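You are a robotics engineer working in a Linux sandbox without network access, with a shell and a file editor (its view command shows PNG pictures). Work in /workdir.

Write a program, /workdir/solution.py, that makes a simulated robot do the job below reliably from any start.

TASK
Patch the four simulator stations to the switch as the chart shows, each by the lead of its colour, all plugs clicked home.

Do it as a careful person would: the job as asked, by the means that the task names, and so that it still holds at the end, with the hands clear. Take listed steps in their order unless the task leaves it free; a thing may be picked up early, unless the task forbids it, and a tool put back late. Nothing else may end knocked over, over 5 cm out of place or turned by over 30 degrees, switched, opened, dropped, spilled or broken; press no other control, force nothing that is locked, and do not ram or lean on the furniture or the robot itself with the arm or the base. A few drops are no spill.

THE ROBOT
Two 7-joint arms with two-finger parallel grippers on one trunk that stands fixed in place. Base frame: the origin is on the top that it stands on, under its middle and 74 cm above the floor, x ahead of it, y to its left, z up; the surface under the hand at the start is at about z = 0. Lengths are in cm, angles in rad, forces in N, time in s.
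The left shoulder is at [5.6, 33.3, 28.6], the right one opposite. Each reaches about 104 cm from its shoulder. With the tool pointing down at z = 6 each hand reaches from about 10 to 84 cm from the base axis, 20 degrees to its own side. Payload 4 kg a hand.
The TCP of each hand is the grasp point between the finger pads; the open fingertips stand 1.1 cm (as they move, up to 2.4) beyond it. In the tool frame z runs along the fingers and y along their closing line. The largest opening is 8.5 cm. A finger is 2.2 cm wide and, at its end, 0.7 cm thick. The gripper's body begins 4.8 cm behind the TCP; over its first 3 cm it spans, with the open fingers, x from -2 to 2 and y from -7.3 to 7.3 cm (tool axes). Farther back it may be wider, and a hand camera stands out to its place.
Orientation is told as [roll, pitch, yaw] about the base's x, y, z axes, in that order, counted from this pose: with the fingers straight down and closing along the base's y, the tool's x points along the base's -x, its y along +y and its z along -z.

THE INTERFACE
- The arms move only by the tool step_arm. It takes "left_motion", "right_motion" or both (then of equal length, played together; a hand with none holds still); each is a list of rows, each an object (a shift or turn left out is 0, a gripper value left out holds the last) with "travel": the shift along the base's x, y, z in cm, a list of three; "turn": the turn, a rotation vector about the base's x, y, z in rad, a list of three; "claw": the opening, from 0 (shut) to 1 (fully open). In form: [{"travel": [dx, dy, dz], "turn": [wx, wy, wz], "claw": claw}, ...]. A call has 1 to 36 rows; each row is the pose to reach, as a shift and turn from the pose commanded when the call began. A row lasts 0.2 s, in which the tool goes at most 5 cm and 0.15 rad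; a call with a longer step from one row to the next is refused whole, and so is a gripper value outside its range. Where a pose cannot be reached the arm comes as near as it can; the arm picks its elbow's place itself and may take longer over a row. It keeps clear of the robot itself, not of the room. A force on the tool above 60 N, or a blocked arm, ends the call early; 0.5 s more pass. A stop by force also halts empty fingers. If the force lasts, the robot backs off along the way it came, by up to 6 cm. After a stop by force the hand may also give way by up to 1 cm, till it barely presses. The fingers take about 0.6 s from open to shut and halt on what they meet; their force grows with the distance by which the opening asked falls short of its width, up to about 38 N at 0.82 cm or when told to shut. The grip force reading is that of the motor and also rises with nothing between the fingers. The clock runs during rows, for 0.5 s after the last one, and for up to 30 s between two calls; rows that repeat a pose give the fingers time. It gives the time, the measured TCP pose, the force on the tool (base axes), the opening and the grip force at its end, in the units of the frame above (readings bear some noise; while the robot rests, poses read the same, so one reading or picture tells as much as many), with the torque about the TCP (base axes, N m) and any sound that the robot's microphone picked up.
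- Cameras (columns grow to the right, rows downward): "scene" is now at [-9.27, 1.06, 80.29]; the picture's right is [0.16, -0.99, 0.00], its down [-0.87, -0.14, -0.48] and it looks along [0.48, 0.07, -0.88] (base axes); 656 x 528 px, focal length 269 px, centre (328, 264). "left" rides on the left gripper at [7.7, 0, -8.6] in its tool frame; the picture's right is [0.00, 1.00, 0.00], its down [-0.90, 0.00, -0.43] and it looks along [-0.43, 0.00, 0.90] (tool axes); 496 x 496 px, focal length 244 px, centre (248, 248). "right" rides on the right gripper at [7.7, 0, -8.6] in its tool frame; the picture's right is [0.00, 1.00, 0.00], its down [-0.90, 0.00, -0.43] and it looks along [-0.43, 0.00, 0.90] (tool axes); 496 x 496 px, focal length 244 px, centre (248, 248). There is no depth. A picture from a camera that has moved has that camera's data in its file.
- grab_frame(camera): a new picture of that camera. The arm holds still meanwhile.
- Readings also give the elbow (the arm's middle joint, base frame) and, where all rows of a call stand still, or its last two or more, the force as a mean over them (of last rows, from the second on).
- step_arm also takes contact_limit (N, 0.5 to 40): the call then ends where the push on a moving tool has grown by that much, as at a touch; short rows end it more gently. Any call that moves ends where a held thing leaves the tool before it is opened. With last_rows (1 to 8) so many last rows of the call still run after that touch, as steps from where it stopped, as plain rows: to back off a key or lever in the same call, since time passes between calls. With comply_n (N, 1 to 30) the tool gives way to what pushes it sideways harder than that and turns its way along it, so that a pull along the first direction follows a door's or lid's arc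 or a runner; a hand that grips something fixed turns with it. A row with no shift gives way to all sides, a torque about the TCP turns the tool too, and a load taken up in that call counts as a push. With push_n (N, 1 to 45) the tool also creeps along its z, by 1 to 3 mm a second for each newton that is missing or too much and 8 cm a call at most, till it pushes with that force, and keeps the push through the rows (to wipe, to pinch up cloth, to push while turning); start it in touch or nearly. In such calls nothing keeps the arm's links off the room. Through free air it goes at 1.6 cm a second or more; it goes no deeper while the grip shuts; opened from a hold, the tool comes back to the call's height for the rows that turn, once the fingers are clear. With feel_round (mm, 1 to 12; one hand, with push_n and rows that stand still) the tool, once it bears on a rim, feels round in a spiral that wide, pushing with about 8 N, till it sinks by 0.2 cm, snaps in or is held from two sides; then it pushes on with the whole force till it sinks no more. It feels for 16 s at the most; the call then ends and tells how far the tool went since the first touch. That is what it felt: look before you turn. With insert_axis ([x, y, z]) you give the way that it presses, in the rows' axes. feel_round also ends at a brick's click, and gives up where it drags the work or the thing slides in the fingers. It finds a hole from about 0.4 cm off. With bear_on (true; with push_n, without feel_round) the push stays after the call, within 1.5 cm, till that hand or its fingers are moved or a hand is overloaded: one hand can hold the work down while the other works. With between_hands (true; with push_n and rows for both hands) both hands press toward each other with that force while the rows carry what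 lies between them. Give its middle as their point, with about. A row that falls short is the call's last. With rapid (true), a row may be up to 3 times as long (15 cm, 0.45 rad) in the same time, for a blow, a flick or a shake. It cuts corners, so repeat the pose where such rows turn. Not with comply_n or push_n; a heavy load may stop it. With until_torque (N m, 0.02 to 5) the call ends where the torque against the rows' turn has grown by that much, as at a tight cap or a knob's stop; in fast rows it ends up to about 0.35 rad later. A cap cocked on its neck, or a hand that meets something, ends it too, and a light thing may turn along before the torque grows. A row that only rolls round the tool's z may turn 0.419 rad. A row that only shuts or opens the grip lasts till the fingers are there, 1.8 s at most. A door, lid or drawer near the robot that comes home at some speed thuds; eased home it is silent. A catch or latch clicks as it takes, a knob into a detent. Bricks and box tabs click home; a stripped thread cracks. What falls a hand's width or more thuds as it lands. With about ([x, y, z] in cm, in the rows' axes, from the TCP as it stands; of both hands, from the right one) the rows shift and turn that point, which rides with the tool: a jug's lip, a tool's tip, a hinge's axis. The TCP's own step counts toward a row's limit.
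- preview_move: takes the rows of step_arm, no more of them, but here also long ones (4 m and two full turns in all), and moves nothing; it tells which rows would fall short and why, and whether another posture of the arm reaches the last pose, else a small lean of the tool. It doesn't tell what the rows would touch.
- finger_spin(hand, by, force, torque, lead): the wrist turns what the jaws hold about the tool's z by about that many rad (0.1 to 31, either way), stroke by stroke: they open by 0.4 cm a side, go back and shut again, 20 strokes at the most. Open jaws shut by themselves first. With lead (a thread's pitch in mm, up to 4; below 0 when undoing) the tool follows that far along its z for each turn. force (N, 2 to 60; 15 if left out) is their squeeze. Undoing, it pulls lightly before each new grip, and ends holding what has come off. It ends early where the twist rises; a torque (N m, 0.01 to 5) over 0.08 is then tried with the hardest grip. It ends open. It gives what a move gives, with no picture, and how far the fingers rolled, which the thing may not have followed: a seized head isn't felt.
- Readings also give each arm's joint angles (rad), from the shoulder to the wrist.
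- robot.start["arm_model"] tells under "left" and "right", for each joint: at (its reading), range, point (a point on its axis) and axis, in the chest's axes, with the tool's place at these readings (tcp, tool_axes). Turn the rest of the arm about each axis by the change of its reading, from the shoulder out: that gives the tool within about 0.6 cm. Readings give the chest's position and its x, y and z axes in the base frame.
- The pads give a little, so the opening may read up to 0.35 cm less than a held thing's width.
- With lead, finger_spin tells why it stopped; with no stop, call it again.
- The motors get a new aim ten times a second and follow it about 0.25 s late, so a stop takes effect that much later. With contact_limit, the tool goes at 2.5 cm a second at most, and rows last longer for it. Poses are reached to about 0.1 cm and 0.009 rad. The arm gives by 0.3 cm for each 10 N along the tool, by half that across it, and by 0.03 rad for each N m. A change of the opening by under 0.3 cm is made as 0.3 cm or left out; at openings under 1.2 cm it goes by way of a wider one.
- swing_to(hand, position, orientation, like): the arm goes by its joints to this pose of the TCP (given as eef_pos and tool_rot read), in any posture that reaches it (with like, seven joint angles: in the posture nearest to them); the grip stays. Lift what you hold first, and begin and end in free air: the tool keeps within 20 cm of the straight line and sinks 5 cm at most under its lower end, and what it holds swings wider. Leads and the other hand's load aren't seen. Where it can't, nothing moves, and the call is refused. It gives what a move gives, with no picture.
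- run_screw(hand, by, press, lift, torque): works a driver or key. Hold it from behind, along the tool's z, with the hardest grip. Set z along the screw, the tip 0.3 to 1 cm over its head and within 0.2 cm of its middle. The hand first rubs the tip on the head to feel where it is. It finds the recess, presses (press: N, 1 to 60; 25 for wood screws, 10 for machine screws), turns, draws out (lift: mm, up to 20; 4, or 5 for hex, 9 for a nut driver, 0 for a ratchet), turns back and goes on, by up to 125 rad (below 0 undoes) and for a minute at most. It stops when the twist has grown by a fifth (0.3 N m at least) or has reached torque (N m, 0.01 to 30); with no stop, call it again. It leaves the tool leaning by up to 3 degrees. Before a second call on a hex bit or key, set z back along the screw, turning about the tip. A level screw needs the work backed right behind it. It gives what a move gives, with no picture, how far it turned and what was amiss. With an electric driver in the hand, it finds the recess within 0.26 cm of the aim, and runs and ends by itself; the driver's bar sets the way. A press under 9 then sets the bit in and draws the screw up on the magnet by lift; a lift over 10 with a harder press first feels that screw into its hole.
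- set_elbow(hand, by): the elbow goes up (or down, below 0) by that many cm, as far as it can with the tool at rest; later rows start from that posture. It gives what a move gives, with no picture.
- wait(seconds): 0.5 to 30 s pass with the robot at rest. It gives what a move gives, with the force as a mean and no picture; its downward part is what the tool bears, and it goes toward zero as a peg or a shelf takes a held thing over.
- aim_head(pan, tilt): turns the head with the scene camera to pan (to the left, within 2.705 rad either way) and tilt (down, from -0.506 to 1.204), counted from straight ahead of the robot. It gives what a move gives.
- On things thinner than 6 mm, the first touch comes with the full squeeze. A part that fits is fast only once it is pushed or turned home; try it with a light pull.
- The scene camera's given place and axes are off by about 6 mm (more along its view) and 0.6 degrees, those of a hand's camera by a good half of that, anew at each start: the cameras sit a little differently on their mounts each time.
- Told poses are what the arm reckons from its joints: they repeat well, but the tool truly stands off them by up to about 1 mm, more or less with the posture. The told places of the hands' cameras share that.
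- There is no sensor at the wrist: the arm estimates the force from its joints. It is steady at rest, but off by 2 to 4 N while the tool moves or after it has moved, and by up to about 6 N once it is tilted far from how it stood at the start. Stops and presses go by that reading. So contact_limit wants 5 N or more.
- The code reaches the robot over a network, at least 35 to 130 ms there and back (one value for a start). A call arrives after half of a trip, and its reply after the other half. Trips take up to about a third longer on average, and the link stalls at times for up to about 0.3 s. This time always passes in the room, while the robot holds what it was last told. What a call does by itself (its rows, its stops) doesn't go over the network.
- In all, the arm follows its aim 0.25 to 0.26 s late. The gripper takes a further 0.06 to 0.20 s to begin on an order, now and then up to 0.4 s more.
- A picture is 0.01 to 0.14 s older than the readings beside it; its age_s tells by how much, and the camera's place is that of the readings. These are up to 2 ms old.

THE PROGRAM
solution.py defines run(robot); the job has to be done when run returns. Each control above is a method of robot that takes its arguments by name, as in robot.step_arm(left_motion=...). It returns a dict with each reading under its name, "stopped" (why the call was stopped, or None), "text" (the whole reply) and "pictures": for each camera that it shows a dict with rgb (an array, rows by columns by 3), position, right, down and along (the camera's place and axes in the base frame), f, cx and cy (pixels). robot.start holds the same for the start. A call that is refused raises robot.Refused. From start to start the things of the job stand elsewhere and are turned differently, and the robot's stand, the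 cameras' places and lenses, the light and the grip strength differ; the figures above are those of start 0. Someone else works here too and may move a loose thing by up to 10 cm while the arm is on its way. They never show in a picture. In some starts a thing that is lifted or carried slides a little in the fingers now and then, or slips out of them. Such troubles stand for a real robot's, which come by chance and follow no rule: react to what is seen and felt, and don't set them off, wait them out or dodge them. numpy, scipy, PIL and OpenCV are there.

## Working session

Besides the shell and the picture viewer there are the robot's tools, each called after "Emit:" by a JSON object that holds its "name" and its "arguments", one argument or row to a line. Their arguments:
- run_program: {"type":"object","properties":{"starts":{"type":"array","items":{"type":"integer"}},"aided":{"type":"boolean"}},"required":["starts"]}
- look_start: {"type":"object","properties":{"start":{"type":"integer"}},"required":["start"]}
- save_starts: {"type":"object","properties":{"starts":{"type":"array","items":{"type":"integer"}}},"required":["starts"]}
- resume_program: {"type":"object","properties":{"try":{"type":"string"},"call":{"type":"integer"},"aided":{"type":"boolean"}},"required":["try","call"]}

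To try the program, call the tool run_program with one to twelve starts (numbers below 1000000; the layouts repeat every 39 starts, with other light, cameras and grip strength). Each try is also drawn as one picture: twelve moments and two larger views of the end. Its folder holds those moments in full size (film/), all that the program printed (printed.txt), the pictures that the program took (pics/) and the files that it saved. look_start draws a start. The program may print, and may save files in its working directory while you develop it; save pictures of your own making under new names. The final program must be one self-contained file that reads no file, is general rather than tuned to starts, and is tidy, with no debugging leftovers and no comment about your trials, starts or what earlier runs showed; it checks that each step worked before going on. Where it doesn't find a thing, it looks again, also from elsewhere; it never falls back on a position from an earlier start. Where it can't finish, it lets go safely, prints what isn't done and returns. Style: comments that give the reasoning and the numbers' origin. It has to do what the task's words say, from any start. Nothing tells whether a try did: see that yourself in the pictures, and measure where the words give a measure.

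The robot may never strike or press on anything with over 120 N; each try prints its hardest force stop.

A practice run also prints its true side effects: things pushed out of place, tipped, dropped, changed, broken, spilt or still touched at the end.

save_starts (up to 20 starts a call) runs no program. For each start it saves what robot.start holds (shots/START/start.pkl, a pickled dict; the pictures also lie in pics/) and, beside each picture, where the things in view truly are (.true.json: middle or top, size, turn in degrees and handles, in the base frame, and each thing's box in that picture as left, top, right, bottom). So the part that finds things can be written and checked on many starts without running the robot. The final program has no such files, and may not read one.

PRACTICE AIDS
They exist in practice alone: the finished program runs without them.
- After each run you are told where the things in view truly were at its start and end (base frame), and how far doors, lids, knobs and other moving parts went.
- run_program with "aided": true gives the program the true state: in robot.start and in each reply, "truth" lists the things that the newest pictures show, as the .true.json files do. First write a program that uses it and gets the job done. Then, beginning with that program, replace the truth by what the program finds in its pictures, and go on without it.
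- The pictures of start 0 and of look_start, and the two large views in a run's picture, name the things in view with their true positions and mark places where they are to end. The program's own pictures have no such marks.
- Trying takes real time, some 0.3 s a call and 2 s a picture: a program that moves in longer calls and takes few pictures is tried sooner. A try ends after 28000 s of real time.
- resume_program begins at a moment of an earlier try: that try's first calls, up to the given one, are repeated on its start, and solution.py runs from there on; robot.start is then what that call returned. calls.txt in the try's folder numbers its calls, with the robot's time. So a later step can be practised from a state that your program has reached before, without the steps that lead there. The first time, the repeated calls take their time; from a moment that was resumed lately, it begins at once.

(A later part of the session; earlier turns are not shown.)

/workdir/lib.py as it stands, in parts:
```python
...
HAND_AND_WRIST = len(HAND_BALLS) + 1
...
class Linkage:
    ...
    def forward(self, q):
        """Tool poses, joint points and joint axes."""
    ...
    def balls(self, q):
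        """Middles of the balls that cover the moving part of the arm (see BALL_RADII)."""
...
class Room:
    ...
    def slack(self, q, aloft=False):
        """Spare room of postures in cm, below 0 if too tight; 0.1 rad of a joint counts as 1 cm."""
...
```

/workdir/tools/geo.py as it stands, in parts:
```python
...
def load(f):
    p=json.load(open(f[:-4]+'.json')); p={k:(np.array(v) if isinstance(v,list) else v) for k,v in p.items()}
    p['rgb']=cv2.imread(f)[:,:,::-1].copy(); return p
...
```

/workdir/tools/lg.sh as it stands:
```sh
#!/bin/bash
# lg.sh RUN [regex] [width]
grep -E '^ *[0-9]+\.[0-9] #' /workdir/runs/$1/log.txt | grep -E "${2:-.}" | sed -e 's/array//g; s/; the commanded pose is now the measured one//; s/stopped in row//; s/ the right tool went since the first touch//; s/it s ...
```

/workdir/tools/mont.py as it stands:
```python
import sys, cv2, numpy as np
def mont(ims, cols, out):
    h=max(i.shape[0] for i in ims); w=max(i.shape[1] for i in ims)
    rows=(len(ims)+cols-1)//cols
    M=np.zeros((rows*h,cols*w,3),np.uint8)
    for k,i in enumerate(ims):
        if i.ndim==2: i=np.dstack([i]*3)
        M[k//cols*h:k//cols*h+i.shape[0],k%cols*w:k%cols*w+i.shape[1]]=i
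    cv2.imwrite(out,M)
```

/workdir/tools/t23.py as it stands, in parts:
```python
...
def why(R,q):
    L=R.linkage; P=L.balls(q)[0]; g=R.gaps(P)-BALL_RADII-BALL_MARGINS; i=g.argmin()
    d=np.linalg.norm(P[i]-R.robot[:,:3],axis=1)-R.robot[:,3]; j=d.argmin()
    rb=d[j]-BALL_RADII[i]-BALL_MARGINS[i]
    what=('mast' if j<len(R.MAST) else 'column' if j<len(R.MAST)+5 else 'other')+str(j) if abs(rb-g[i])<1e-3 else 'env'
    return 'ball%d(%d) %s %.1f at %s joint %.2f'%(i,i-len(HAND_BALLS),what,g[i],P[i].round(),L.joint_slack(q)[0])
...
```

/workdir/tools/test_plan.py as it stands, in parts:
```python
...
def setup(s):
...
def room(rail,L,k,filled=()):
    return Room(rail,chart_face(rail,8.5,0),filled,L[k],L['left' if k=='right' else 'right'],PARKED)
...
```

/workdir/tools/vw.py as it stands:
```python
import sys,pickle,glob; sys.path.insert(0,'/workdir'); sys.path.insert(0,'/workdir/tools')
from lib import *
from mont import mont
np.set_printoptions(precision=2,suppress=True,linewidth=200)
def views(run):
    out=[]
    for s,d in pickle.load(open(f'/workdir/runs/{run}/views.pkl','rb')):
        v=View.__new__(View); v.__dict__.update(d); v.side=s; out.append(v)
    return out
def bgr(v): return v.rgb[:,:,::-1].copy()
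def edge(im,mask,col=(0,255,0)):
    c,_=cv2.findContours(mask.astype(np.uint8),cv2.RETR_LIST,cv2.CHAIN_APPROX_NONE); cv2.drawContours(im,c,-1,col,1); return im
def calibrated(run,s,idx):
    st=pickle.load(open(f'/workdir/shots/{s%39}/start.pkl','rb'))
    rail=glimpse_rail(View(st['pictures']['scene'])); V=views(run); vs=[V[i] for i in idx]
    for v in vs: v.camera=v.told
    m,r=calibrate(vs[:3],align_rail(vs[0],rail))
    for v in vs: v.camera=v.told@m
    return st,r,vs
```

Emit:
{"name": "run_program", "arguments": {
  "starts": [0,1,13,4,5,6,7,8,9,10,17,31],
  "aided": true
}}

```text
start 0: the program ran to its end; ended at 1593 s after 798 calls; force stops 0; side effects: none; picture: runs/018_start0/film.png
truly, at the start (base frame, cm): red patch lead middle [33.3, 26.4, 0.3]; red network plug middle [29.9, 13.2, 0.7], turned 175.0 degrees; red network plug middle [34.1, 12.8, 0.7], turned 175.0 degrees; yellow patch lead middle [32.8, -15.8, 0.4]; yellow network plug middle [30.2, -2.3, 0.7], turned 4.0 degrees; yellow network plug middle [34.4, -2.3, 0.7], turned 1.0 degrees; green patch lead middle [21.4, 25.9, 0.3]; green network plug middle [21.4, 12.2, 0.7], turned -171.0 degrees; green network plug middle [25.6, 12.9, 0.7], turned -171.0 degrees; purple patch lead middle [31.2, -10.3, 0.4]; purple network plug middle [26.6, 2.7, 0.7], turned 9.0 degrees; purple network plug middle [30.6, 3.3, 0.7], turned 9.0 degrees; patch chart middle [60.4, 8.4, 13.3], turned -92.0 degrees
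truly, at the end (base frame, cm): red patch lead middle [50.0, 10.6, 11.8]; yellow patch lead middle [38.7, 11.4, 7.6]; yellow network plug middle [41.7, 24.5, 6.8], turned 90.0 degrees; green patch lead middle [40.8, 6.0, 8.5]; purple patch lead middle [39.3, 6.3, 7.9]; purple network plug middle [41.7, -12.9, 6.9], turned 90.0 degrees; lens brush middle [29.9, -57.0, 4.8], turned -90.0 degrees; air duster can middle [23.3, -57.0, 5.0], turned -90.0 degrees; small spray bottle middle [36.6, -57.0, 5.0], turned -90.0 degrees; teal caddy middle [33.3, -72.5, 1.4], turned -90.0 degrees; swab tube middle [43.3, -57.0, 4.0], turned -90.0 degrees; orange cloth middle [34.7, -40.3, 1.9], its own corners [[27.6, -34.1, 2.8], [32.4, -40.0, 0.1], [30.6, -46.3, 0.1], [41.6, -33.2, 0.1]], 27% lying open
1592.5 #798 v248 END filled [0, 1, 2, 4, 6, 7, 8] setbacks 23

start 1: the program ran to its end; ended at 1604 s after 699 calls; force stops 0; side effects: none; picture: runs/018_start1/film.png
truly, at the start (base frame, cm): red patch lead middle [30.7, 37.8, 0.4]; red network plug middle [30.1, 24.8, 0.7], turned -173.0 degrees; red network plug middle [34.0, 23.9, 0.7], turned -171.0 degrees; yellow patch lead middle [31.5, 3.0, 0.3]; yellow network plug middle [29.5, 16.6, 0.7], turned -1.0 degrees; yellow network plug middle [33.7, 16.6, 0.7], turned -1.0 degrees; green patch lead middle [26.1, 44.9, 0.3]; green network plug middle [23.7, 31.4, 0.7], turned -180.0 degrees; green network plug middle [27.8, 31.5, 0.7], turned 174.0 degrees; purple patch lead middle [31.0, -12.6, 0.3]; purple network plug middle [23.8, -1.0, 0.7], turned 23.0 degrees; purple network plug middle [27.7, 0.7, 0.7], turned 24.0 degrees; patch chart middle [59.6, 17.9, 13.3], turned -90.0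 degrees; orange cloth middle [34.7, -30.3, 1.9], its own corners [[27.6, -24.1, 2.8], [32.4, -30.0, 0.1], [30.6, -36.3, 0.1], [41.6, -23.2, 0.1]], 27% lying open
truly, at the end (base frame, cm): red patch lead middle [39.4, 26.0, 8.2]; red network plug middle [41.7, 13.8, 6.8], turned 90.0 degrees; red network plug middle [41.7, 27.8, 6.8], turned -90.0 degrees; yellow patch lead middle [16.4, 11.9, 3.4]; yellow network plug middle [15.6, 24.5, 0.7], turned -110.0 degrees; yellow network plug middle [25.5, 11.6, 0.8], turned 161.0 degrees; green patch lead middle [45.7, 14.1, 7.9]; green network plug middle [41.6, 21.0, 6.8], turned 90.0 degrees; green network plug middle [41.7, 2.6, 6.8], turned 90.0 degrees; purple patch lead middle [40.7, 13.7, 8.6]; purple network plug middle [41.7, 31.2, 6.9], turned -90.0 degrees; purple network plug middle [41.7, -2.9, 6.8], turned 90.0 degrees; teal caddy middle [33.4, -62.5, 1.4], turned -90.0 degrees; lens brush middle [29.9, -47.0, 4.8], turned -90.0 degrees; air duster can middle [23.3, -47.0, 5.0], turned -90.0 degrees; small spray bottle middle [36.6, -47.0, 5.0], turned -90.0 degrees
1603.6 #699 v179 END filled [1, 2, 4, 5, 7, 8] setbacks 25

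start 13: the program ran to its end; ended at 1855 s after 983 calls; force stops 0; side effects: none; picture: runs/018_start13/film.png
truly, at the start (base frame, cm): red patch lead middle [23.9, 26.5, 0.4]; red network plug middle [21.5, 12.7, 0.7], turned 175.0 degrees; red network plug middle [25.7, 13.4, 0.7], turned 178.0 degrees; yellow patch lead middle [21.1, -12.3, 0.3]; yellow network plug middle [18.5, 1.2, 0.7], turned 2.0 degrees; yellow network plug middle [22.7, 1.4, 0.7], turned 2.0 degrees; green patch lead middle [18.7, 27.0, 0.3]; green network plug middle [10.5, 16.2, 0.7], turned 152.0 degrees; green network plug middle [14.1, 14.0, 0.7], turned 158.0 degrees; purple patch lead middle [16.1, -7.0, 0.4]; purple network plug middle [8.4, 4.3, 0.7], turned 25.0 degrees; purple network plug middle [12.2, 6.1, 0.7], turned 25.0 degrees; patch chart middle [51.4, 5.9, 13.3], turned -88.0 degrees
truly, at the end (base frame, cm): red patch lead middle [29.0, 21.0, 6.0]; red network plug middle [31.7, 22.8, 6.8], turned 90.0 degrees; red network plug middle [31.7, 8.9, 6.8], turned -89.0 degrees; yellow patch lead middle [29.0, 14.4, 6.5]; yellow network plug middle [31.7, 29.6, 6.8], turned -90.0 degrees; yellow network plug middle [31.7, 3.2, 6.8], turned 89.0 degrees; green patch lead middle [27.0, 7.0, 4.2]; green network plug middle [31.7, -2.3, 6.8], turned -90.0 degrees; green network plug middle [26.6, 12.0, 0.9], turned 40.0 degrees; purple patch lead middle [29.9, 10.0, 8.0]; purple network plug middle [31.7, -8.0, 6.8], turned 91.0 degrees; purple network plug middle [31.7, 26.2, 6.9], turned 90.0 degrees; teal caddy middle [23.4, -67.5, 1.4], turned -90.0 degrees; swab tube middle [33.3, -52.0, 4.0], turned -90.0 degrees; small spray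 bottle middle [26.6, -52.0, 5.0], turned -90.0 degrees; lens brush middle [19.9, -52.0, 4.8], turned -90.0 degrees
1855.4 #983 v311 END filled [0, 1, 7, 8] setbacks 25

start 4: the program ran to its end; ended at 2124 s after 1012 calls; force stops 0; side effects: none; picture: runs/018_start4/film.png
truly, at the start (base frame, cm): red patch lead middle [25.3, 26.1, 0.3]; red network plug middle [24.6, 12.5, 0.7], turned -174.0 degrees; red network plug middle [28.8, 12.9, 0.7], turned -174.0 degrees; yellow patch lead middle [22.3, -17.5, 0.3]; yellow network plug middle [24.6, -4.1, 0.7], turned -19.0 degrees; yellow network plug middle [28.6, -5.4, 0.7], turned -19.0 degrees; green patch lead middle [16.1, 29.9, 0.3]; green network plug middle [14.5, 16.3, 0.7], turned -178.0 degrees; green network plug middle [18.7, 16.5, 0.7], turned -178.0 degrees; purple patch lead middle [26.3, -6.9, 0.4]; purple network plug middle [26.3, 6.6, 0.7], turned -8.0 degrees; purple network plug middle [30.4, 6.1, 0.7], turned -8.0 degrees; patch chart middle [55.7, 3.8, 13.3], turned -93.0 degrees
truly, at the end (base frame, cm): red patch lead middle [35.7, 17.3, 7.9]; red network plug middle [36.7, 3.8, 6.8], turned 90.0 degrees; red network plug middle [36.7, 17.8, 6.8], turned 90.0 degrees; yellow patch lead middle [31.4, -1.7, 4.6]; yellow network plug middle [38.4, -3.4, 7.3], turned -8.0 degrees; yellow network plug middle [33.4, -4.0, 2.1], turned 117.0 degrees; green patch lead middle [34.1, 5.8, 6.1]; green network plug middle [36.6, -7.3, 6.9], turned -90.0 degrees; green network plug middle [36.7, 11.0, 6.8], turned 90.0 degrees; purple patch lead middle [34.8, 1.8, 7.6]; purple network plug middle [36.7, -13.0, 6.8], turned 89.0 degrees; purple network plug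 middle [36.7, 21.2, 6.8], turned -92.0 degrees; small spray bottle middle [31.6, -57.0, 5.0], turned -90.0 degrees; lens brush middle [24.9, -57.0, 4.8], turned -90.0 degrees; swab tube middle [38.3, -57.0, 4.0], turned -90.0 degrees; teal caddy middle [28.3, -72.5, 1.4], turned -90.0 degrees
2123.8 #1012 v281 END filled [1, 2, 4, 5, 7, 8] setbacks 37

start 5: the program ran to its end; ended at 1050 s after 388 calls; force stops 0; side effects: none; picture: runs/018_start5/film.png
truly, at the start (base frame, cm): red patch lead middle [30.5, 29.8, 0.3]; red network plug middle [24.7, 17.4, 0.7], turned 164.0 degrees; red network plug middle [28.8, 16.2, 0.7], turned 164.0 degrees; yellow patch lead middle [21.1, -5.8, 0.6]; yellow network plug middle [25.7, 5.9, 0.7], turned -16.0 degrees; yellow network plug middle [29.7, 4.7, 0.7], turned -16.0 degrees; green patch lead middle [22.6, 32.6, 0.3]; green network plug middle [15.8, 20.7, 0.7], turned 159.0 degrees; green network plug middle [19.7, 19.2, 0.7], turned 159.0 degrees; purple patch lead middle [25.9, -14.9, 0.3]; purple network plug middle [23.6, -1.4, 0.7], turned 1.0 degrees; purple network plug middle [27.8, -1.4, 0.7], turned 1.0 degrees; patch chart middle [56.3, 8.1, 13.3], turned -92.0 degrees
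truly, at the end (base frame, cm): red patch lead middle [35.4, 16.6, 8.4]; red network plug middle [36.7, 3.8, 6.8], turned 91.0 degrees; red network plug middle [36.7, 17.8, 6.8], turned 90.0 degrees; yellow patch lead middle [22.2, 2.3, 5.9]; yellow network plug middle [7.4, -6.1, 0.7], turned 26.0 degrees; yellow network plug middle [36.7, -1.8, 6.8], turned 90.0 degrees; green patch lead middle [22.6, 32.6, 0.3]; green network plug middle [15.8, 20.7, 0.7], turned 159.0 degrees; green network plug middle [19.7, 19.2, 0.7], turned 159.0 degrees; purple patch lead middle [25.9, -14.9, 0.3]; purple network plug middle [24.1, -1.5, 0.7], turned -4.0 degrees; purple network plug middle [27.8, -1.4, 0.7], turned 1.0 degrees; small spray bottle middle [31.6, -57.0, 5.0], turned -90.0 degrees; lens brush middle [24.9, -57.0, 4.8], turned -90.0 degrees; swab tube middle [38.3, -57.0, 4.0], turned -90.0 degrees; teal caddy middle [28.3, -72.5, 1.4], turned -90.0 degrees
1050.5 #388 v42 END filled [0, 2, 5, 6] setbacks 57

start 6: the program ran to its end; ended at 1002 s after 477 calls; force stops 0; side effects: none; picture: runs/018_start6/film.png
truly, at the start (base frame, cm): red patch lead middle [27.0, 30.8, 0.4]; red network plug middle [25.6, 17.3, 0.7], turned 179.0 degrees; red network plug middle [29.4, 17.2, 0.7], turned -177.0 degrees; yellow patch lead middle [22.7, -13.8, 0.3]; yellow network plug middle [25.3, -0.4, 0.7], turned -20.0 degrees; yellow network plug middle [29.2, -1.8, 0.7], turned -20.0 degrees; green patch lead middle [22.4, 30.4, 0.3]; green network plug middle [15.3, 18.6, 0.7], turned 159.0 degrees; green network plug middle [19.1, 17.2, 0.7], turned 157.0 degrees; purple patch lead middle [17.4, -3.7, 0.3]; purple network plug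 middle [17.4, 10.0, 0.7], turned -9.0 degrees; purple network plug middle [21.5, 9.3, 0.7], turned -9.0 degrees; patch chart middle [55.6, 10.4, 13.3], turned -89.0 degrees; orange cloth middle [29.7, -40.3, 1.9], its own corners [[22.6, -34.1, 2.8], [27.4, -40.0, 0.1], [25.6, -46.3, 0.1], [36.6, -33.2, 0.1]], 27% lying open
truly, at the end (base frame, cm): red patch lead middle [36.2, 17.4, 8.8]; red network plug middle [36.7, 3.8, 6.8], turned 90.0 degrees; red network plug middle [36.7, 17.8, 6.8], turned 91.0 degrees; yellow patch lead middle [35.6, 8.9, 8.1]; yellow network plug middle [36.7, 24.6, 6.8], turned -90.0 degrees; yellow network plug middle [36.7, -1.8, 6.8], turned 90.0 degrees; green patch lead middle [34.8, 8.2, 8.5]; green network plug middle [36.7, -7.4, 6.8], turned 91.0 degrees; green network plug middle [36.7, 11.0, 6.8], turned 90.0 degrees; purple patch lead middle [35.6, 2.4, 9.6]; purple network plug middle [36.7, 21.2, 6.8], turned 89.0 degrees; purple network plug middle [36.7, -13.0, 6.8], turned 91.0 degrees; small spray bottle middle [31.6, -57.0, 5.0], turned -90.0 degrees; lens brush middle [24.9, -57.0, 4.8], turned -90.0 degrees; swab tube middle [38.3, -57.0, 4.0], turned -90.0 degrees; teal caddy middle [28.3, -72.5, 1.4], turned -90.0 degrees
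1001.7 #477 v128 END filled [0, 1, 2, 4, 5, 6, 7, 8] setbacks 7

start 7: the program ran to its end; ended at 1054 s after 574 calls; force stops 0; side effects: none; picture: runs/018_start7/film.png
truly, at the start (base frame, cm): red patch lead middle [28.2, 30.4, 0.3]; red network plug middle [24.8, 17.2, 0.7], turned 174.0 degrees; red network plug middle [28.9, 16.8, 0.7], turned 174.0 degrees; yellow patch lead middle [30.0, -17.6, 0.5]; yellow network plug middle [25.5, -4.6, 0.7], turned 10.0 degrees; yellow network plug middle [29.6, -3.9, 0.7], turned 13.0 degrees; green patch lead middle [16.8, 34.4, 0.2]; green network plug middle [16.4, 20.7, 0.7], turned -173.0 degrees; green network plug middle [20.6, 21.2, 0.7], turned -173.0 degrees; purple patch lead middle [27.5, -11.0, 0.3]; purple network plug middle [20.0, 0.5, 0.7], turned 22.0 degrees; purple network plug middle [23.8, 2.2, 0.7], turned 25.0 degrees; patch chart middle [57.1, 7.7, 13.3], turned -92.0 degrees
truly, at the end (base frame, cm): red patch lead middle [35.8, 15.8, 8.4]; red network plug middle [36.7, 3.8, 6.8], turned 90.0 degrees; red network plug middle [36.7, 17.8, 6.8], turned 90.0 degrees; yellow patch lead middle [36.4, 13.7, 10.1]; yellow network plug middle [36.7, -1.7, 6.8], turned 90.0 degrees; yellow network plug middle [36.7, 24.6, 6.8], turned 90.0 degrees; green patch lead middle [16.5, 34.4, 0.2]; green network plug middle [15.7, 20.7, 0.7], turned -173.0 degrees; green network plug middle [18.5, 21.1, 0.6], turned 177.0 degrees; purple patch lead middle [35.9, 3.3, 9.5]; purple network plug middle [36.7, -13.0, 6.8], turned 89.0 degrees; purple network plug middle [36.7, 21.2, 6.8], turned 89.0 degrees; small spray bottle middle [31.6, -57.0, 5.0], turned -90.0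 degrees; lens brush middle [24.9, -57.0, 4.8], turned -90.0 degrees; swab tube middle [38.3, -57.0, 4.0], turned -90.0 degrees; teal caddy middle [28.3, -72.5, 1.4], turned -90.0 degrees
1054.2 #574 v170 END filled [0, 1, 2, 5, 6, 8] setbacks 30

start 8: the program ran to its end; ended at 2633 s after 1182 calls; force stops 1, the hardest at 64 N; side effects: none; picture: runs/018_start8/film.png
truly, at the start (base frame, cm): red patch lead middle [34.3, 32.0, 0.3]; red network plug middle [31.1, 18.7, 0.7], turned 175.0 degrees; red network plug middle [35.3, 18.4, 0.7], turned 175.0 degrees; yellow patch lead middle [32.5, -9.5, 0.3]; yellow network plug middle [29.8, 4.0, 0.7], turned 3.0 degrees; yellow network plug middle [34.0, 4.2, 0.7], turned 3.0 degrees; green patch lead middle [19.8, 28.7, 0.3]; green network plug middle [21.9, 15.2, 0.7], turned -162.0 degrees; green network plug middle [25.9, 16.5, 0.7], turned -162.0 degrees; purple patch lead middle [26.2, -1.3, 0.3]; purple network plug middle [27.0, 10.1, 0.7], turned 15.0 degrees; purple network plug middle [31.0, 11.2, 0.7], turned 15.0 degrees; patch chart middle [61.1, 15.4, 13.3], turned -89.0 degrees
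truly, at the end (base frame, cm): red patch lead middle [46.9, 15.6, 9.5]; red network plug middle [41.7, 8.8, 6.8], turned 90.0 degrees; red network plug middle [41.7, 22.8, 6.9], turned 90.0 degrees; yellow patch lead middle [39.0, 19.5, 8.8]; yellow network plug middle [41.7, 29.6, 6.8], turned -91.0 degrees; yellow network plug middle [41.7, 3.3, 6.8], turned 90.0 degrees; green patch lead middle [38.3, 9.8, 6.3]; green network plug middle [41.7, -2.3, 6.8], turned 90.0 degrees; green network plug middle [41.7, 16.0, 6.8], turned 91.0 degrees; purple patch lead middle [40.8, 18.4, 7.6]; purple network plug middle [41.7, 26.2, 7.0], turned 89.0 degrees; purple network plug middle [26.2, 22.3, 0.9], turned 85.0 degrees; teal caddy middle [33.4, -67.5, 1.4], turned -90.0 degrees; lens brush middle [29.9, -52.0, 4.8], turned -90.0 degrees; air duster can middle [23.3, -52.0, 5.0], turned -90.0 degrees; small spray bottle middle [36.6, -52.0, 5.0], turned -90.0 degrees
2632.7 #1182 v309 END filled [0, 1, 2, 4, 5, 6, 7] setbacks 39

start 9: the program ran to its end; ended at 2951 s after 1452 calls; force stops 1, the hardest at 60 N; side effects: none; picture: runs/018_start9/film.png
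truly, at the start (base frame, cm): red patch lead middle [32.9, 32.3, 0.3]; red network plug middle [31.2, 19.0, 0.7], turned 175.0 degrees; red network plug middle [35.4, 18.7, 0.7], turned 175.0 degrees; yellow patch lead middle [27.7, 0.0, 0.3]; yellow network plug middle [30.1, 13.5, 0.7], turned -19.0 degrees; yellow network plug middle [34.1, 12.2, 0.7], turned -19.0 degrees; green patch lead middle [31.6, 40.5, 0.2]; green network plug middle [28.1, 27.2, 0.7], turned 174.0 degrees; green network plug middle [32.3, 26.8, 0.7], turned 174.0 degrees; purple patch lead middle [32.4, -13.7, 0.3]; purple network plug middle [28.2, -0.7, 0.7], turned 10.0 degrees; purple network plug middle [32.3, 0.0, 0.7], turned 10.0 degrees; patch chart middle [61.9, 19.7, 13.3], turned -90.0 degrees; orange cloth middle [34.7, -35.3, 1.9], its own corners [[27.6, -29.1, 2.8], [32.4, -35.0, 0.1], [30.6, -41.3, 0.1], [41.6, -28.2, 0.1]], 27% lying open
truly, at the end (base frame, cm): red patch lead middle [41.8, 19.1, 9.4]; red network plug middle [41.7, 8.8, 6.8], turned 90.0 degrees; red network plug middle [41.8, 22.7, 7.0], turned -90.0 degrees; yellow patch lead middle [35.2, 23.0, 3.5]; yellow network plug middle [38.0, 15.4, 4.9], turned 90.0 degrees; yellow network plug middle [27.4, 36.4, 0.9], turned -71.0 degrees; green patch lead middle [36.3, 8.5, 4.9]; green network plug middle [37.2, 14.8, 0.8], turned 36.0 degrees; green network plug middle [41.7, -2.3, 6.9], turned -90.0 degrees; purple patch lead middle [41.1, 9.5, 9.8]; purple network plug middle [41.7, -7.9, 6.9], turned 90.0 degrees; purple network plug middle [41.7, 26.2, 6.8], turned 91.0 degrees; teal caddy middle [33.3, -67.5, 1.4], turned -90.0 degrees; lens brush middle [29.9, -52.0, 4.8], turned -90.0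 degrees; air duster can middle [23.3, -52.0, 5.0], turned -90.0 degrees; small spray bottle middle [36.6, -52.0, 5.0], turned -90.0 degrees
2951.2 #1452 v412 END filled [1, 2, 4, 5, 7, 8] setbacks 47

start 10: the program ran to its end; ended at 777 s after 349 calls; force stops 0; side effects: none; picture: runs/018_start10/film.png
truly, at the start (base frame, cm): red patch lead middle [27.5, 21.6, 0.3]; red network plug middle [24.4, 8.3, 0.7], turned 176.0 degrees; red network plug middle [28.6, 8.0, 0.7], turned 176.0 degrees; yellow patch lead middle [28.5, -13.7, 0.3]; yellow network plug middle [24.4, -0.9, 0.7], turned 14.0 degrees; yellow network plug middle [28.5, 0.1, 0.7], turned 14.0 degrees; green patch lead middle [16.0, 21.7, 0.3]; green network plug middle [13.7, 8.2, 0.7], turned 179.0 degrees; green network plug middle [17.9, 8.2, 0.7], turned 179.0 degrees; purple patch lead middle [18.7, -19.8, 0.3]; purple network plug middle [14.9, -6.6, 0.7], turned 7.0 degrees; purple network plug middle [19.1, -6.1, 0.7], turned 7.0 degrees; patch chart middle [55.3, 8.4, 13.3], turned -89.0 degrees; orange cloth middle [29.7, -40.3, 1.9], its own corners [[22.6, -34.1, 2.8], [27.4, -40.0, 0.1], [25.6, -46.3, 0.1], [36.6, -33.2, 0.1]], 27% lying open
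truly, at the end (base frame, cm): red patch lead middle [34.4, 16.2, 6.9]; red network plug middle [36.7, 3.8, 6.8], turned 90.0 degrees; red network plug middle [36.7, 17.8, 6.8], turned 90.0 degrees; yellow patch lead middle [33.4, 14.9, 10.4]; yellow network plug middle [36.7, 24.6, 7.1], turned -90.0 degrees; yellow network plug middle [36.7, -1.7, 6.8], turned 89.0 degrees; green patch lead middle [35.1, 4.2, 7.7]; green network plug middle [36.7, -7.4, 6.8], turned -90.0 degrees; green network plug middle [36.7, 11.0, 6.8], turned 90.0 degrees; purple patch lead middle [36.5, 2.7, 9.7]; purple network plug middle [36.7, -13.0, 6.8], turned 90.0 degrees; purple network plug middle [36.7, 21.2, 6.8], turned 89.0 degrees; small spray bottle middle [31.6, -57.0, 5.0], turned -90.0 degrees; lens brush middle [24.9, -57.0, 4.8], turned -90.0 degrees; swab tube middle [38.3, -57.0, 4.0], turned -90.0 degrees; teal caddy middle [28.3, -72.5, 1.4], turned -90.0 degrees
 776.9 #349 v94 END filled [0, 1, 2, 4, 5, 6, 7, 8] setbacks 5

start 17: the program ran to its end; ended at 1558 s after 738 calls; force stops 0; side effects: none; picture: runs/018_start17/film.png
truly, at the start (base frame, cm): red patch lead middle [22.7, 26.6, 0.3]; red network plug middle [20.5, 13.1, 0.7], turned 179.0 degrees; red network plug middle [24.7, 13.0, 0.7], turned 180.0 degrees; yellow patch lead middle [20.1, -12.2, 0.3]; yellow network plug middle [20.5, 1.4, 0.7], turned -7.0 degrees; yellow network plug middle [24.6, 0.7, 0.7], turned -15.0 degrees; green patch lead middle [19.8, 38.2, 0.3]; green network plug middle [12.7, 26.5, 0.7], turned 153.0 degrees; green network plug middle [16.5, 25.0, 0.7], turned 159.0 degrees; purple patch lead middle [14.0, -8.6, 0.3]; purple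 network plug middle [12.5, 5.2, 0.7], turned -1.0 degrees; purple network plug middle [16.5, 4.6, 0.7], turned -5.0 degrees; patch chart middle [51.6, 18.2, 13.3], turned -86.0 degrees
truly, at the end (base frame, cm): red patch lead middle [32.9, 22.1, 8.2]; red network plug middle [31.7, 22.8, 6.8], turned 91.0 degrees; red network plug middle [31.7, 8.9, 6.8], turned 90.0 degrees; yellow patch lead middle [29.8, 15.6, 8.7]; yellow network plug middle [31.7, 29.6, 6.8], turned -90.0 degrees; yellow network plug middle [31.7, 3.2, 6.8], turned 89.0 degrees; green patch lead middle [37.9, 7.7, 16.0]; green network plug middle [31.7, 16.0, 6.8], turned 89.0 degrees; green network plug middle [31.7, -2.4, 6.8], turned 91.0 degrees; purple patch lead middle [14.0, -8.6, 0.3]; purple network plug middle [12.5, 5.2, 0.7], turned -1.0 degrees; purple network plug middle [16.5, 4.6, 0.7], turned -5.0 degrees; teal caddy middle [23.4, -67.5, 1.4], turned -90.0 degrees; swab tube middle [33.3, -52.0, 4.0], turned -90.0 degrees; small spray bottle middle [26.6, -52.0, 5.0], turned -90.0 degrees; lens brush middle [19.9, -52.0, 4.8], turned -90.0 degrees
1557.7 #738 v213 END filled [0, 2, 4, 5, 6, 7] setbacks 33

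start 31: the program ran to its end; ended at 3780 s after 1623 calls; force stops 0; side effects: none; picture: runs/018_start31/film.png
truly, at the start (base frame, cm): red patch lead middle [31.3, 58.6, 0.3]; red network plug middle [30.9, 44.9, 0.7], turned -173.0 degrees; red network plug middle [35.1, 45.5, 0.7], turned -173.0 degrees; yellow patch lead middle [31.7, 15.9, 0.3]; yellow network plug middle [31.2, 29.6, 0.7], turned -6.0 degrees; yellow network plug middle [35.3, 29.1, 0.7], turned -7.0 degrees; green patch lead middle [14.6, 58.4, 0.3]; green network plug middle [22.4, 47.1, 0.7], turned -154.0 degrees; purple patch lead middle [20.1, 19.5, 0.3]; purple network plug middle [20.5, 33.2, 0.7], turned -11.0 degrees; purple network plug middle [24.6, 32.4, 0.7], turned -11.0 degrees; orange cloth middle [34.7, -5.3, 1.9], its own corners [[27.6, 0.9, 2.8], [32.4, -5.0, 0.1], [30.6, -11.3, 0.1], [41.6, 1.8, 0.1]], 27% lying open; small spray bottle middle [36.6, -22.0, 5.0], turned -90.0 degrees; swab tube middle [43.3, -22.0, 4.0], turned -90.0 degrees; lens brush middle [29.9, -22.0, 4.8], turned -90.0 degrees; air duster can middle [23.3, -22.0, 5.0], turned -90.0 degrees
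truly, at the end (base frame, cm): red patch lead middle [36.8, 45.3, 6.4]; red network plug middle [41.7, 52.9, 6.8], turned -89.0 degrees; red network plug middle [41.6, 38.8, 6.8], turned 90.0 degrees; yellow patch lead middle [32.9, 38.9, 2.3]; yellow network plug middle [41.6, 33.2, 6.9], turned -90.0 degrees; yellow network plug middle [36.2, 30.2, 0.7], turned -115.0 degrees; green patch lead middle [31.5, 51.7, 3.9]; green network plug middle [24.3, 41.2, 1.0], turned -136.0 degrees; green network plug middle [41.7, 46.0, 6.8], turned -90.0 degrees; purple patch lead middle [34.7, 22.4, 3.2]; purple network plug middle [41.7, 22.0, 6.8], turned -90.0 degrees; purple network plug middle [26.3, 27.6, 0.8], turned 124.0 degrees; yellow stop collar middle [44.1, -64.3, 0.5], turned -90.0 degrees; teal caddy middle [33.4, -37.5, 1.4], turned -90.0 degrees
3780.3 #1623 v412 END filled [2, 4, 5, 6, 8] setbacks 70
```

```bash
cd /workdir; cat > tools/sb.py <<'E'
import sys,re,glob,collections
T=collections.defaultdict(collections.Counter); runs=sorted(glob.glob(f'/workdir/runs/{sys.argv[1]}_start*'),key=lambda r:int(r.split('start')[1]))
for r in runs:
    for l in open(r+'/log.txt'):
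        m=re.search(r'SETBACK in (\w+) : (.*)',l); k=None
        if m: k=m[1]+': '+re.sub(r'red|yellow|green|purple|left|right|\d[\d.]*|mis .*|nofit|\[.*','',m[2]).replace('  ',' ')[:62]
        elif 'come out' in l: k='come out'
        elif re.search(r'heard: .*pop',l) and 'press_boot' not in l: k='POP'
        elif 'press_boot heard' in l: k='press_boot '+('snap' if 'snap' in l else 'silent')
        elif 'lay_down laid' in l: k='laid'
        elif 'DONE' in l: k='DONE'
        elif 'CRASH' in l: k='CRASH'
        if k: T[k.strip()][r]+=1
print(' '*72,''.join('%4s'%r.split('start')[1][-3:] for r in runs))
for k,c in sorted(T.items(),key=lambda kc:-sum(kc[1].values())): print(k[:72].ljust(72),''.join('%4s'%(c[r] or '.') for r in runs))
E
python tools/sb.py 018
```

```text
                                                                            0   1   4   5   6   7   8   9  10  13  17  31
DONE                                                                        9   9   7   4   8   6   8  11   8   9   6   6
look_again: the plug is not where it was                                    3   .   2   .   .   .   9   7   .   9  23  18
laid                                                                        4   2   6   .   2   1   9  10   .   3   3  14
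look_for: no free way for the arm                                           .   .   .  53   .   .   .   .   .   .   .   .
look_across: a swing was refused: it found no way there; nothing moved      1   .   .   .   .  23   1   .   .   .   1   6
onward_route: as it is held, the plug can't reach a port                    6   1   3   .   2   .   6   2   .   .   1  11
grip: the fingers met something over the plug                               1   .  11   .   1   4   .  11   .   .   .   .
grip: the arm can't follow the route for the plug                           .   1   .   .   .   .   4   2   .   1   .  15
withdraw: the arm was stopped in row ( hand): the force on the tool chan    1   1   8   .   .   .   3   6   2   .   .   1
POP                                                                         1   2   1   1   .   .   2   7   .   2   1   2
come out                                                                    2   3   1   .   .   .   1   5   .   5   .   1
look_across: no free way for the arm                                        .  14   .   3   .   .   .   .   .   .   .   .
onward_route: the fingers closed to cm, not squarely on the boot            .   .   3   .   .   1   3   5   .   4   .   1
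push_home: the plug did not click home                                      .   1   4   .   .   1   2   1   .   1   .   4
advance: neither arm can take the plug                                      1   .   1   .   .   .   .   3   .   8   .   .
press_boot: the arm fell short of its way                                   3   .   1   .   1   .   1   1   1   .   1   1
grip: no free way for the arm                                               .   .   1   1   .   .   .   .   1   .   5   1
look_for: a swing was refused: it found no way there; nothing moved         .   .   .   .   .   .   .   .   .   .   .   9
withdraw: the arm fell short of its way                                     2   1   1   .   1   .   .   1   1   .   1   .
grip: the fingers missed the boot                                           .   .   .   .   .   .   3   2   .   2   .   .
plug_in: the arm was stopped in row ( hand): the force on the tool chan     .   3   .   .   1   .   .   1   .   .   .   1
look_for: no loose plug was found                                           5   .   .   .   .   .   .   .   .   .   .   .
push_home: the arm was stopped in row ( hand): the force on the tool cha    .   1   .   .   .   .   1   .   .   .   1   1
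press_boot silent                                                           .   .   1   .   .   1   2   .   .   .   .   .
lay_down: the arm was stopped in row ( hand): the force on the tool chan    .   .   1   .   .   .   1   .   .   .   .   1
check_hold: the plug has slipped                                            .   .   .   .   1   .   .   2   .   .   .   .
press_boot snap                                                             .   1   .   .   .   .   .   1   .   .   .   .
plug_in: the arm fell short of its way                                      .   1   .   .   .   .   .   1   .   .   .   .
plug_in: the arm was stopped in row ( hand): the held thing the tool; t     .   .   1   .   .   .   1   .   .   .   .   .
push_home: the arm fell short of its way                                    .   .   .   .   .   .   2   .   .   .   .   .
look_for: the arm was stopped: stopped ( hand): the arm was blocked; the    .   1   .   .   .   .   .   .   .   .   .   .
grip: a swing was refused: it found no way there; nothing moved             .   .   .   .   .   1   .   .   .   .   .   .
look_for: the arm was stopped: stopped ( hand): the force on the tool pa    .   .   .   .   .   .   1   .   .   .   .   .
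lay_down: the plug has slipped                                              .   .   .   .   .   .   1   .   .   .   .   .
grip: the arm was stopped in row ( hand): the force on the tool pass        .   .   .   .   .   .   .   1   .   .   .   .
grip: the arm fell short of its way                                         .   .   .   .   .   .   .   1   .   .   .   .
```

```bash
cd /workdir; cat > tools/ctx.sh <<'E'
#!/bin/bash
# ctx.sh RUN regex before after [width] [max matches]
/workdir/tools/lg.sh $1 . ${5:-200} | grep -E -m ${6:-99} -B$3 -A$4 "$2" | sed -e 's/SETBACK in /!/; s/{.contact_limit.: \([0-9]*\)}/CL\1/; s/step_arm //'
E
chmod +x tools/ctx.sh; tools/ctx.sh 018_start5 'no free way' 14 2 230 1; echo; tools/ctx.sh 018_start7 'refused' 4 1 230 3
```

```text
 268.2 #130 v35 way_to_port left plug[23. 6.] port 0 lean 30 roll -0.00 cost 7.7 [ 1. -0.] way[-1.75 0. ] (2.1s)
 282.7 #136 v36 look_again [23.26 6.07 0.69] nose[-0.18 0.98 -0. ] roll-0 mis 0.13/0.04
 286.6 #138 v37 look_again [23.26 6.06 0.69] nose[-0.18 0.98 -0. ] roll-0 mis 0.14/0.04
 289.7 #140 v37 grip w 1.40 tip[ 0.29 -0. 0.68] lean30.2 (1.7s)
 289.7 #141 v37 onward_route port 0 seat[ 1. -0.] run 4.0 way[-1.76 0. ]
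 293.7 #143 v38 check_hold tip[ 0.29 -0.01 0.68] lean30.2 mis 0.07/0.02 at [23.11 6.73 9.16] T[(([23.1, 6.8, 9.1]), 11, 90, 9.8)]
 304.2 #146 v39 check_hold tip[0.29 0.1 0.68] lean30.2 mis 0.24/0.17 at [32.68 24.54 8.48] T[(([32.7, 24.6, 8.4]), -90, 3, 10.3)]
 310.7 #148 v39 FEEL 5 (left hand): sank ['the left tool went since the first touch: [0.13, -0.09, -1.28]', 'heard: snap'] ['F[0.4 1.2 6.6] at[38.74 24.61 9.17] w1.40']
 310.7 #148 v39 SEAT est [ 0.03 -0.11 0.08]
 310.7 #148 v39 push_home DONE yellow 0
 323.5 #152 v39 withdraw to [26.37 24.67 17.82]
 325.3 #153 v39 swing_to {'hand': 'left'} None ['heard: pop'] []
 336.2 #160 v42 look_for green left ['[15.95 21.41 0.69] nose[-0.36 -0.93 -0. ] roll-0', '[19.88 19.92 0.68] nose[-0.36 -0.93 -0. ] roll-0'] T[(([15.8, 20.7, 0.7]), 159, 90, 1.3), (([19.7, 19.2, 0.7]), 159, 90, 1.3)] (2.7s)
 336.2 #160 v42 way_to_port left plug[20. 20.] port 4 lean 24 roll -0.00 cost 9.9 [-1. 0.] way[-1.21 0. ] (4.6s)
 353.0 #163 v42 !grip : no free way for the left arm mis 0.24/0.13
 362.9 #167 v42 !look_for : no free way for the left arm mis 0.24/0.13
 375.2 #171 v42 !look_for : no free way for the left arm mis 0.24/0.13

 639.7 #290 v80 FEEL 5 (right hand): sank ['the right tool went since the first touch: [0.0, -0.09, -1.02]', 'heard: snap'] ['F[0.1 1. 5.7] at[36.7 22.35 8.86] w1.33']
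 639.7 #290 v80 SEAT est [0.14 0.01 0.04]
 639.7 #290 v80 push_home DONE yellow 0
 649.9 #293 v80 withdraw to [21.59 19.12 16.5 ]
 659.9 #299 v82 !look_across : a swing was refused: it found no way there; nothing moved mis 0.44/0.31
 666.3 #305 v84 !look_across : a swing was refused: it found no way there; nothing moved mis 0.23/0.14
 671.4 #311 v86 !look_across : a swing was refused: it found no way there; nothing moved mis 0.21/0.15
 680.3 #318 v89 look_for green right ['[16.27 21.33 0.77] nose[ 0.17 -0.99 -0. ] roll90', '[18.1 21.76 0.71] nose[-0.08 -1. -0. ] roll90'] T[(([16.4, 20.7, 0.7]), -173, 90, 1.3), (([18.2, 21.2, 0.7]), 176, 90, 1.3)] (2.0s)
```

```bash
cd /workdir; for s in 0 4 6 8 9 10 17 31; do echo == $s; tools/ctx.sh 018_start$s 'in press_boot' 2 1 260 1; done
```

```text
== 0
 565.3 #253 v69 FEEL 5 (right hand): sank ['the right tool went since the first touch: [0.13, -0.13, -0.79]'] ['F[-2.5 -0.1 2.1] at[41.88 19.04 9.66] w1.29']
 565.3 #253 v69 SEAT est [0.17 0.12 0.41]
 573.0 #257 v69 !press_boot : the right arm fell short of its way [] mis 0.05/0.03
 578.1 #259 v69 CL15 3 (right hand): TOUCH[] ['F[-1.7 -3.2 -1.2] at[38.69 20.39 10.66] w2.37']
== 4
 427.0 #192 v52 FEEL 5 (left hand): sank ['the left tool went since the first touch: [-0.53, 0.14, -1.36]'] ['F[-0.7 -0.7 1.6] at[34.15 -1.7 8.99] w1.40']
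 427.0 #192 v52 SEAT est [-0.23 0.08 0.25]
 434.2 #196 v52 !press_boot : the left arm fell short of its way [] mis 0.20/0.04
 440.7 #198 v52 !withdraw : the left arm fell short of its way [] mis 0.20/0.04
== 6
 711.7 #324 v87 FEEL 5 (left hand): sank ['the left tool went since the first touch: [-0.14, -0.01, -1.65]'] ['F[ 2.1 -0.9 1.8] at[ 34.43 -12.95 8.75] w1.41']
 711.7 #324 v87 SEAT est [ 0.09 0.02 -0.1 ]
 719.3 #328 v87 !press_boot : the left arm fell short of its way [] mis 0.07/0.05
 726.9 #330 v87 !withdraw : the left arm fell short of its way [] mis 0.07/0.05
== 8
1396.6 #631 v168 FEEL 5 (right hand): sank ['the right tool went since the first touch: [-0.01, -0.41, -0.97]'] ['F[-1.8 0.1 1.3] at[41.65 27.46 9.24] w1.27']
1396.6 #631 v168 SEAT est [ 0.05 -0.09 0.19]
1404.1 #635 v168 !press_boot : the right arm fell short of its way [] mis 0.10/0.07
1408.0 #637 v168 CL15 2 (right hand): TOUCH[] ['F[1.9 0. 0.9] at[40.89 29.4 10.83] w2.40']
== 9
 761.5 #364 v100 SEAT est [0.05 0.01 0.19]
 768.8 #368 v100 CL30 None ['heard: snap'] ['F[-3.5 -3. 21.6] at[40.4 16.31 11.71] w0.64']
 768.8 #368 v100 !press_boot : the right arm fell short of its way [] mis 0.06/0.04
 775.9 #370 v100 !withdraw : the right arm fell short of its way [] mis 0.06/0.04
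== 10
 695.1 #301 v81 FEEL 5 (right hand): sank ['the right tool went since the first touch: [-0.2, 0.04, -0.99]'] ['F[0.4 0.9 4.2] at[34.24 21.28 8.08] w1.40']
 695.1 #301 v81 SEAT est [ 0.02 -0.01 0.29]
 702.7 #305 v81 !press_boot : the right arm fell short of its way [] mis 0.09/0.05
 710.2 #307 v81 !withdraw : the right arm fell short of its way [] mis 0.09/0.05
== 17
 131.7 #65 v20 SEAT est [0.16 0.02 0.28]
 138.6 #69 v20 CL30 None ['heard: snap'] ['F[-0.8 -2.3 13. ] at[29.72 22.79 10.76] w0.26']
 138.6 #69 v20 !press_boot : the right arm fell short of its way [] mis 0.07/0.02
 144.8 #71 v20 !withdraw : the right arm fell short of its way [] mis 0.07/0.02
== 31
2356.3 #999 v261 SEAT est [-0.07 -0.06 0.44]
2364.1 #1003 v261 CL30 None ['heard: snap'] ['F[-0.6 -1.1 15.4] at[41.74 37.74 11.21] w0.24']
2364.1 #1003 v261 !press_boot : the left arm fell short of its way [] mis 0.10/0.03
2368.5 #1005 v261 CL15 2 (left hand): TOUCH[] ['F[ 6.2 -1.1 5.7] at[40.63 37.84 10.78] w2.45']
```

```bash
cd /workdir/tools; cat > t25.py <<'E'
from vw import *
from test_plan import setup, room
from t23w import why
for run,n,side in (('018_start5',160,'left'),('018_start5',163,'left'),('018_start5',167,'left'),('018_start5',380,'left')):
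    s=int(run.split('start')[1]); JL={k:j for k,_,j in pickle.load(open(f'/workdir/runs/{run}/joints.pkl','rb')) if j['left']}
    st,rail,L,_=setup(s); q=np.array(JL[max(k for k in JL if k<=n)][side])[None]; R=room(rail,L,side,[0,2,5,6])
    T=L[side].forward(q)[0][0]; print(n,q[0],T[:3,3],T[:3,2],R.slack(q),R.slack(q,True),why(R,q),L[side].balls(q)[0,:HAND_AND_WRIST,0].min(),JL[max(k for k in JL if k<=n)]['right'])
E
sed -n '/^def why/,/return/p' t23.py | sed '1i from vw import *' > t23w.py; python t25.py; cd ..; tools/ctx.sh 018_start1 'no free way' 4 1 230 1;  tools/ctx.sh 018_start17 'no free way' 2 0 230 2
```

```text
160 [ 1.67  0.58 -1.26  2.43  0.59  1.34  0.48] [ 4.56 20.92 16.57] [ 0.61  0.01 -0.8 ] [0.05] [0.05] ball26(3) mast11 6.9 at [-0. 13. 58.] joint 0.00 -14.20138635159963 [-1.566, 0.426, -0.927, 1.499, 0.358, 1.389, -2.332]
163 [ 1.25  0.31 -1.74  1.92  0.35  1.94  0.85] [-0.37 20.93 35.61] [ 0.61  0.01 -0.8 ] [0.06] [0.06] ball24(1) mast13 12.5 at [-12.  21.  62.] joint 0.01 -19.10330618276295 [-1.564, 0.426, -0.927, 1.499, 0.358, 1.389, -2.332]
167 [ 1.5   0.3  -1.52  1.86  0.34  1.93  0.84] [-3.41 20.87 35.6 ] [ 0.61  0.   -0.8 ] [0.1] [0.1] ball25(2) mast13 12.5 at [-7. 21. 65.] joint 0.01 -22.16560743755511 [-1.564, 0.426, -0.927, 1.497, 0.358, 1.389, -2.332]
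380 [ 2.66  0.52 -1.1   1.51  0.07  1.91  0.12] [-17.37  41.98  35.5 ] [ 0.61  0.   -0.8 ] [0.31] [0.31] ball27(4) mast13 12.2 at [-12.  23.  65.] joint 0.03 -36.13065119917903 [-1.553, 0.419, -0.904, 1.499, 0.347, 1.386, -2.321]
 729.4 #331 v87 grip w 1.31 tip[-0.02 -0. -0.16] lean79.9 (1.4s)
 740.1 #333 v87 CL8 5 (right hand): TOUCH[] ['F[-0.8 -2. 0.4] at[12.79 -7.28 2.87] w1.31']
 747.0 #336 v87 withdraw to [12.81 -7.25 14.42]
 747.0 #336 v87 lay_down laid
 766.0 #343 v89 !look_across : no free way for the right arm mis 0.10/0.05
 785.4 #351 v91 !look_across : no free way for the right arm mis 0.10/0.06
 463.9 #210 v59 look_for yellow left ['[18.95 1.85 0.63] nose[-0.18 0.98 0. ] roll-0'] T[(([18.8, 2.6, 0.7]), 9, 90, 1.5)] (1.9s)
 463.9 #210 v59 way_to_port left plug[19. 2.] port 0 lean 30 roll -0.00 cost 14.8 [1. 0.] way[-1.74 0. ] (1.9s)
 478.7 #213 v59 !grip : no free way for the left arm mis 0.11/0.02
--
 528.9 #240 v67 look_for yellow left ['[19.97 8.08 0.63] nose[-0. 1. 0.] roll-0'] T[(([20.1, 8.8, 0.7]), -29, 90, 1.4)] (1.5s)
 528.9 #240 v67 way_to_port left plug[20. 8.] port 0 lean 30 roll -0.00 cost 8.7 [1. 0.] way[-1.56 0.7 ] (2.1s)
 543.9 #243 v67 !grip : no free way for the left arm mis 0.10/0.04
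```

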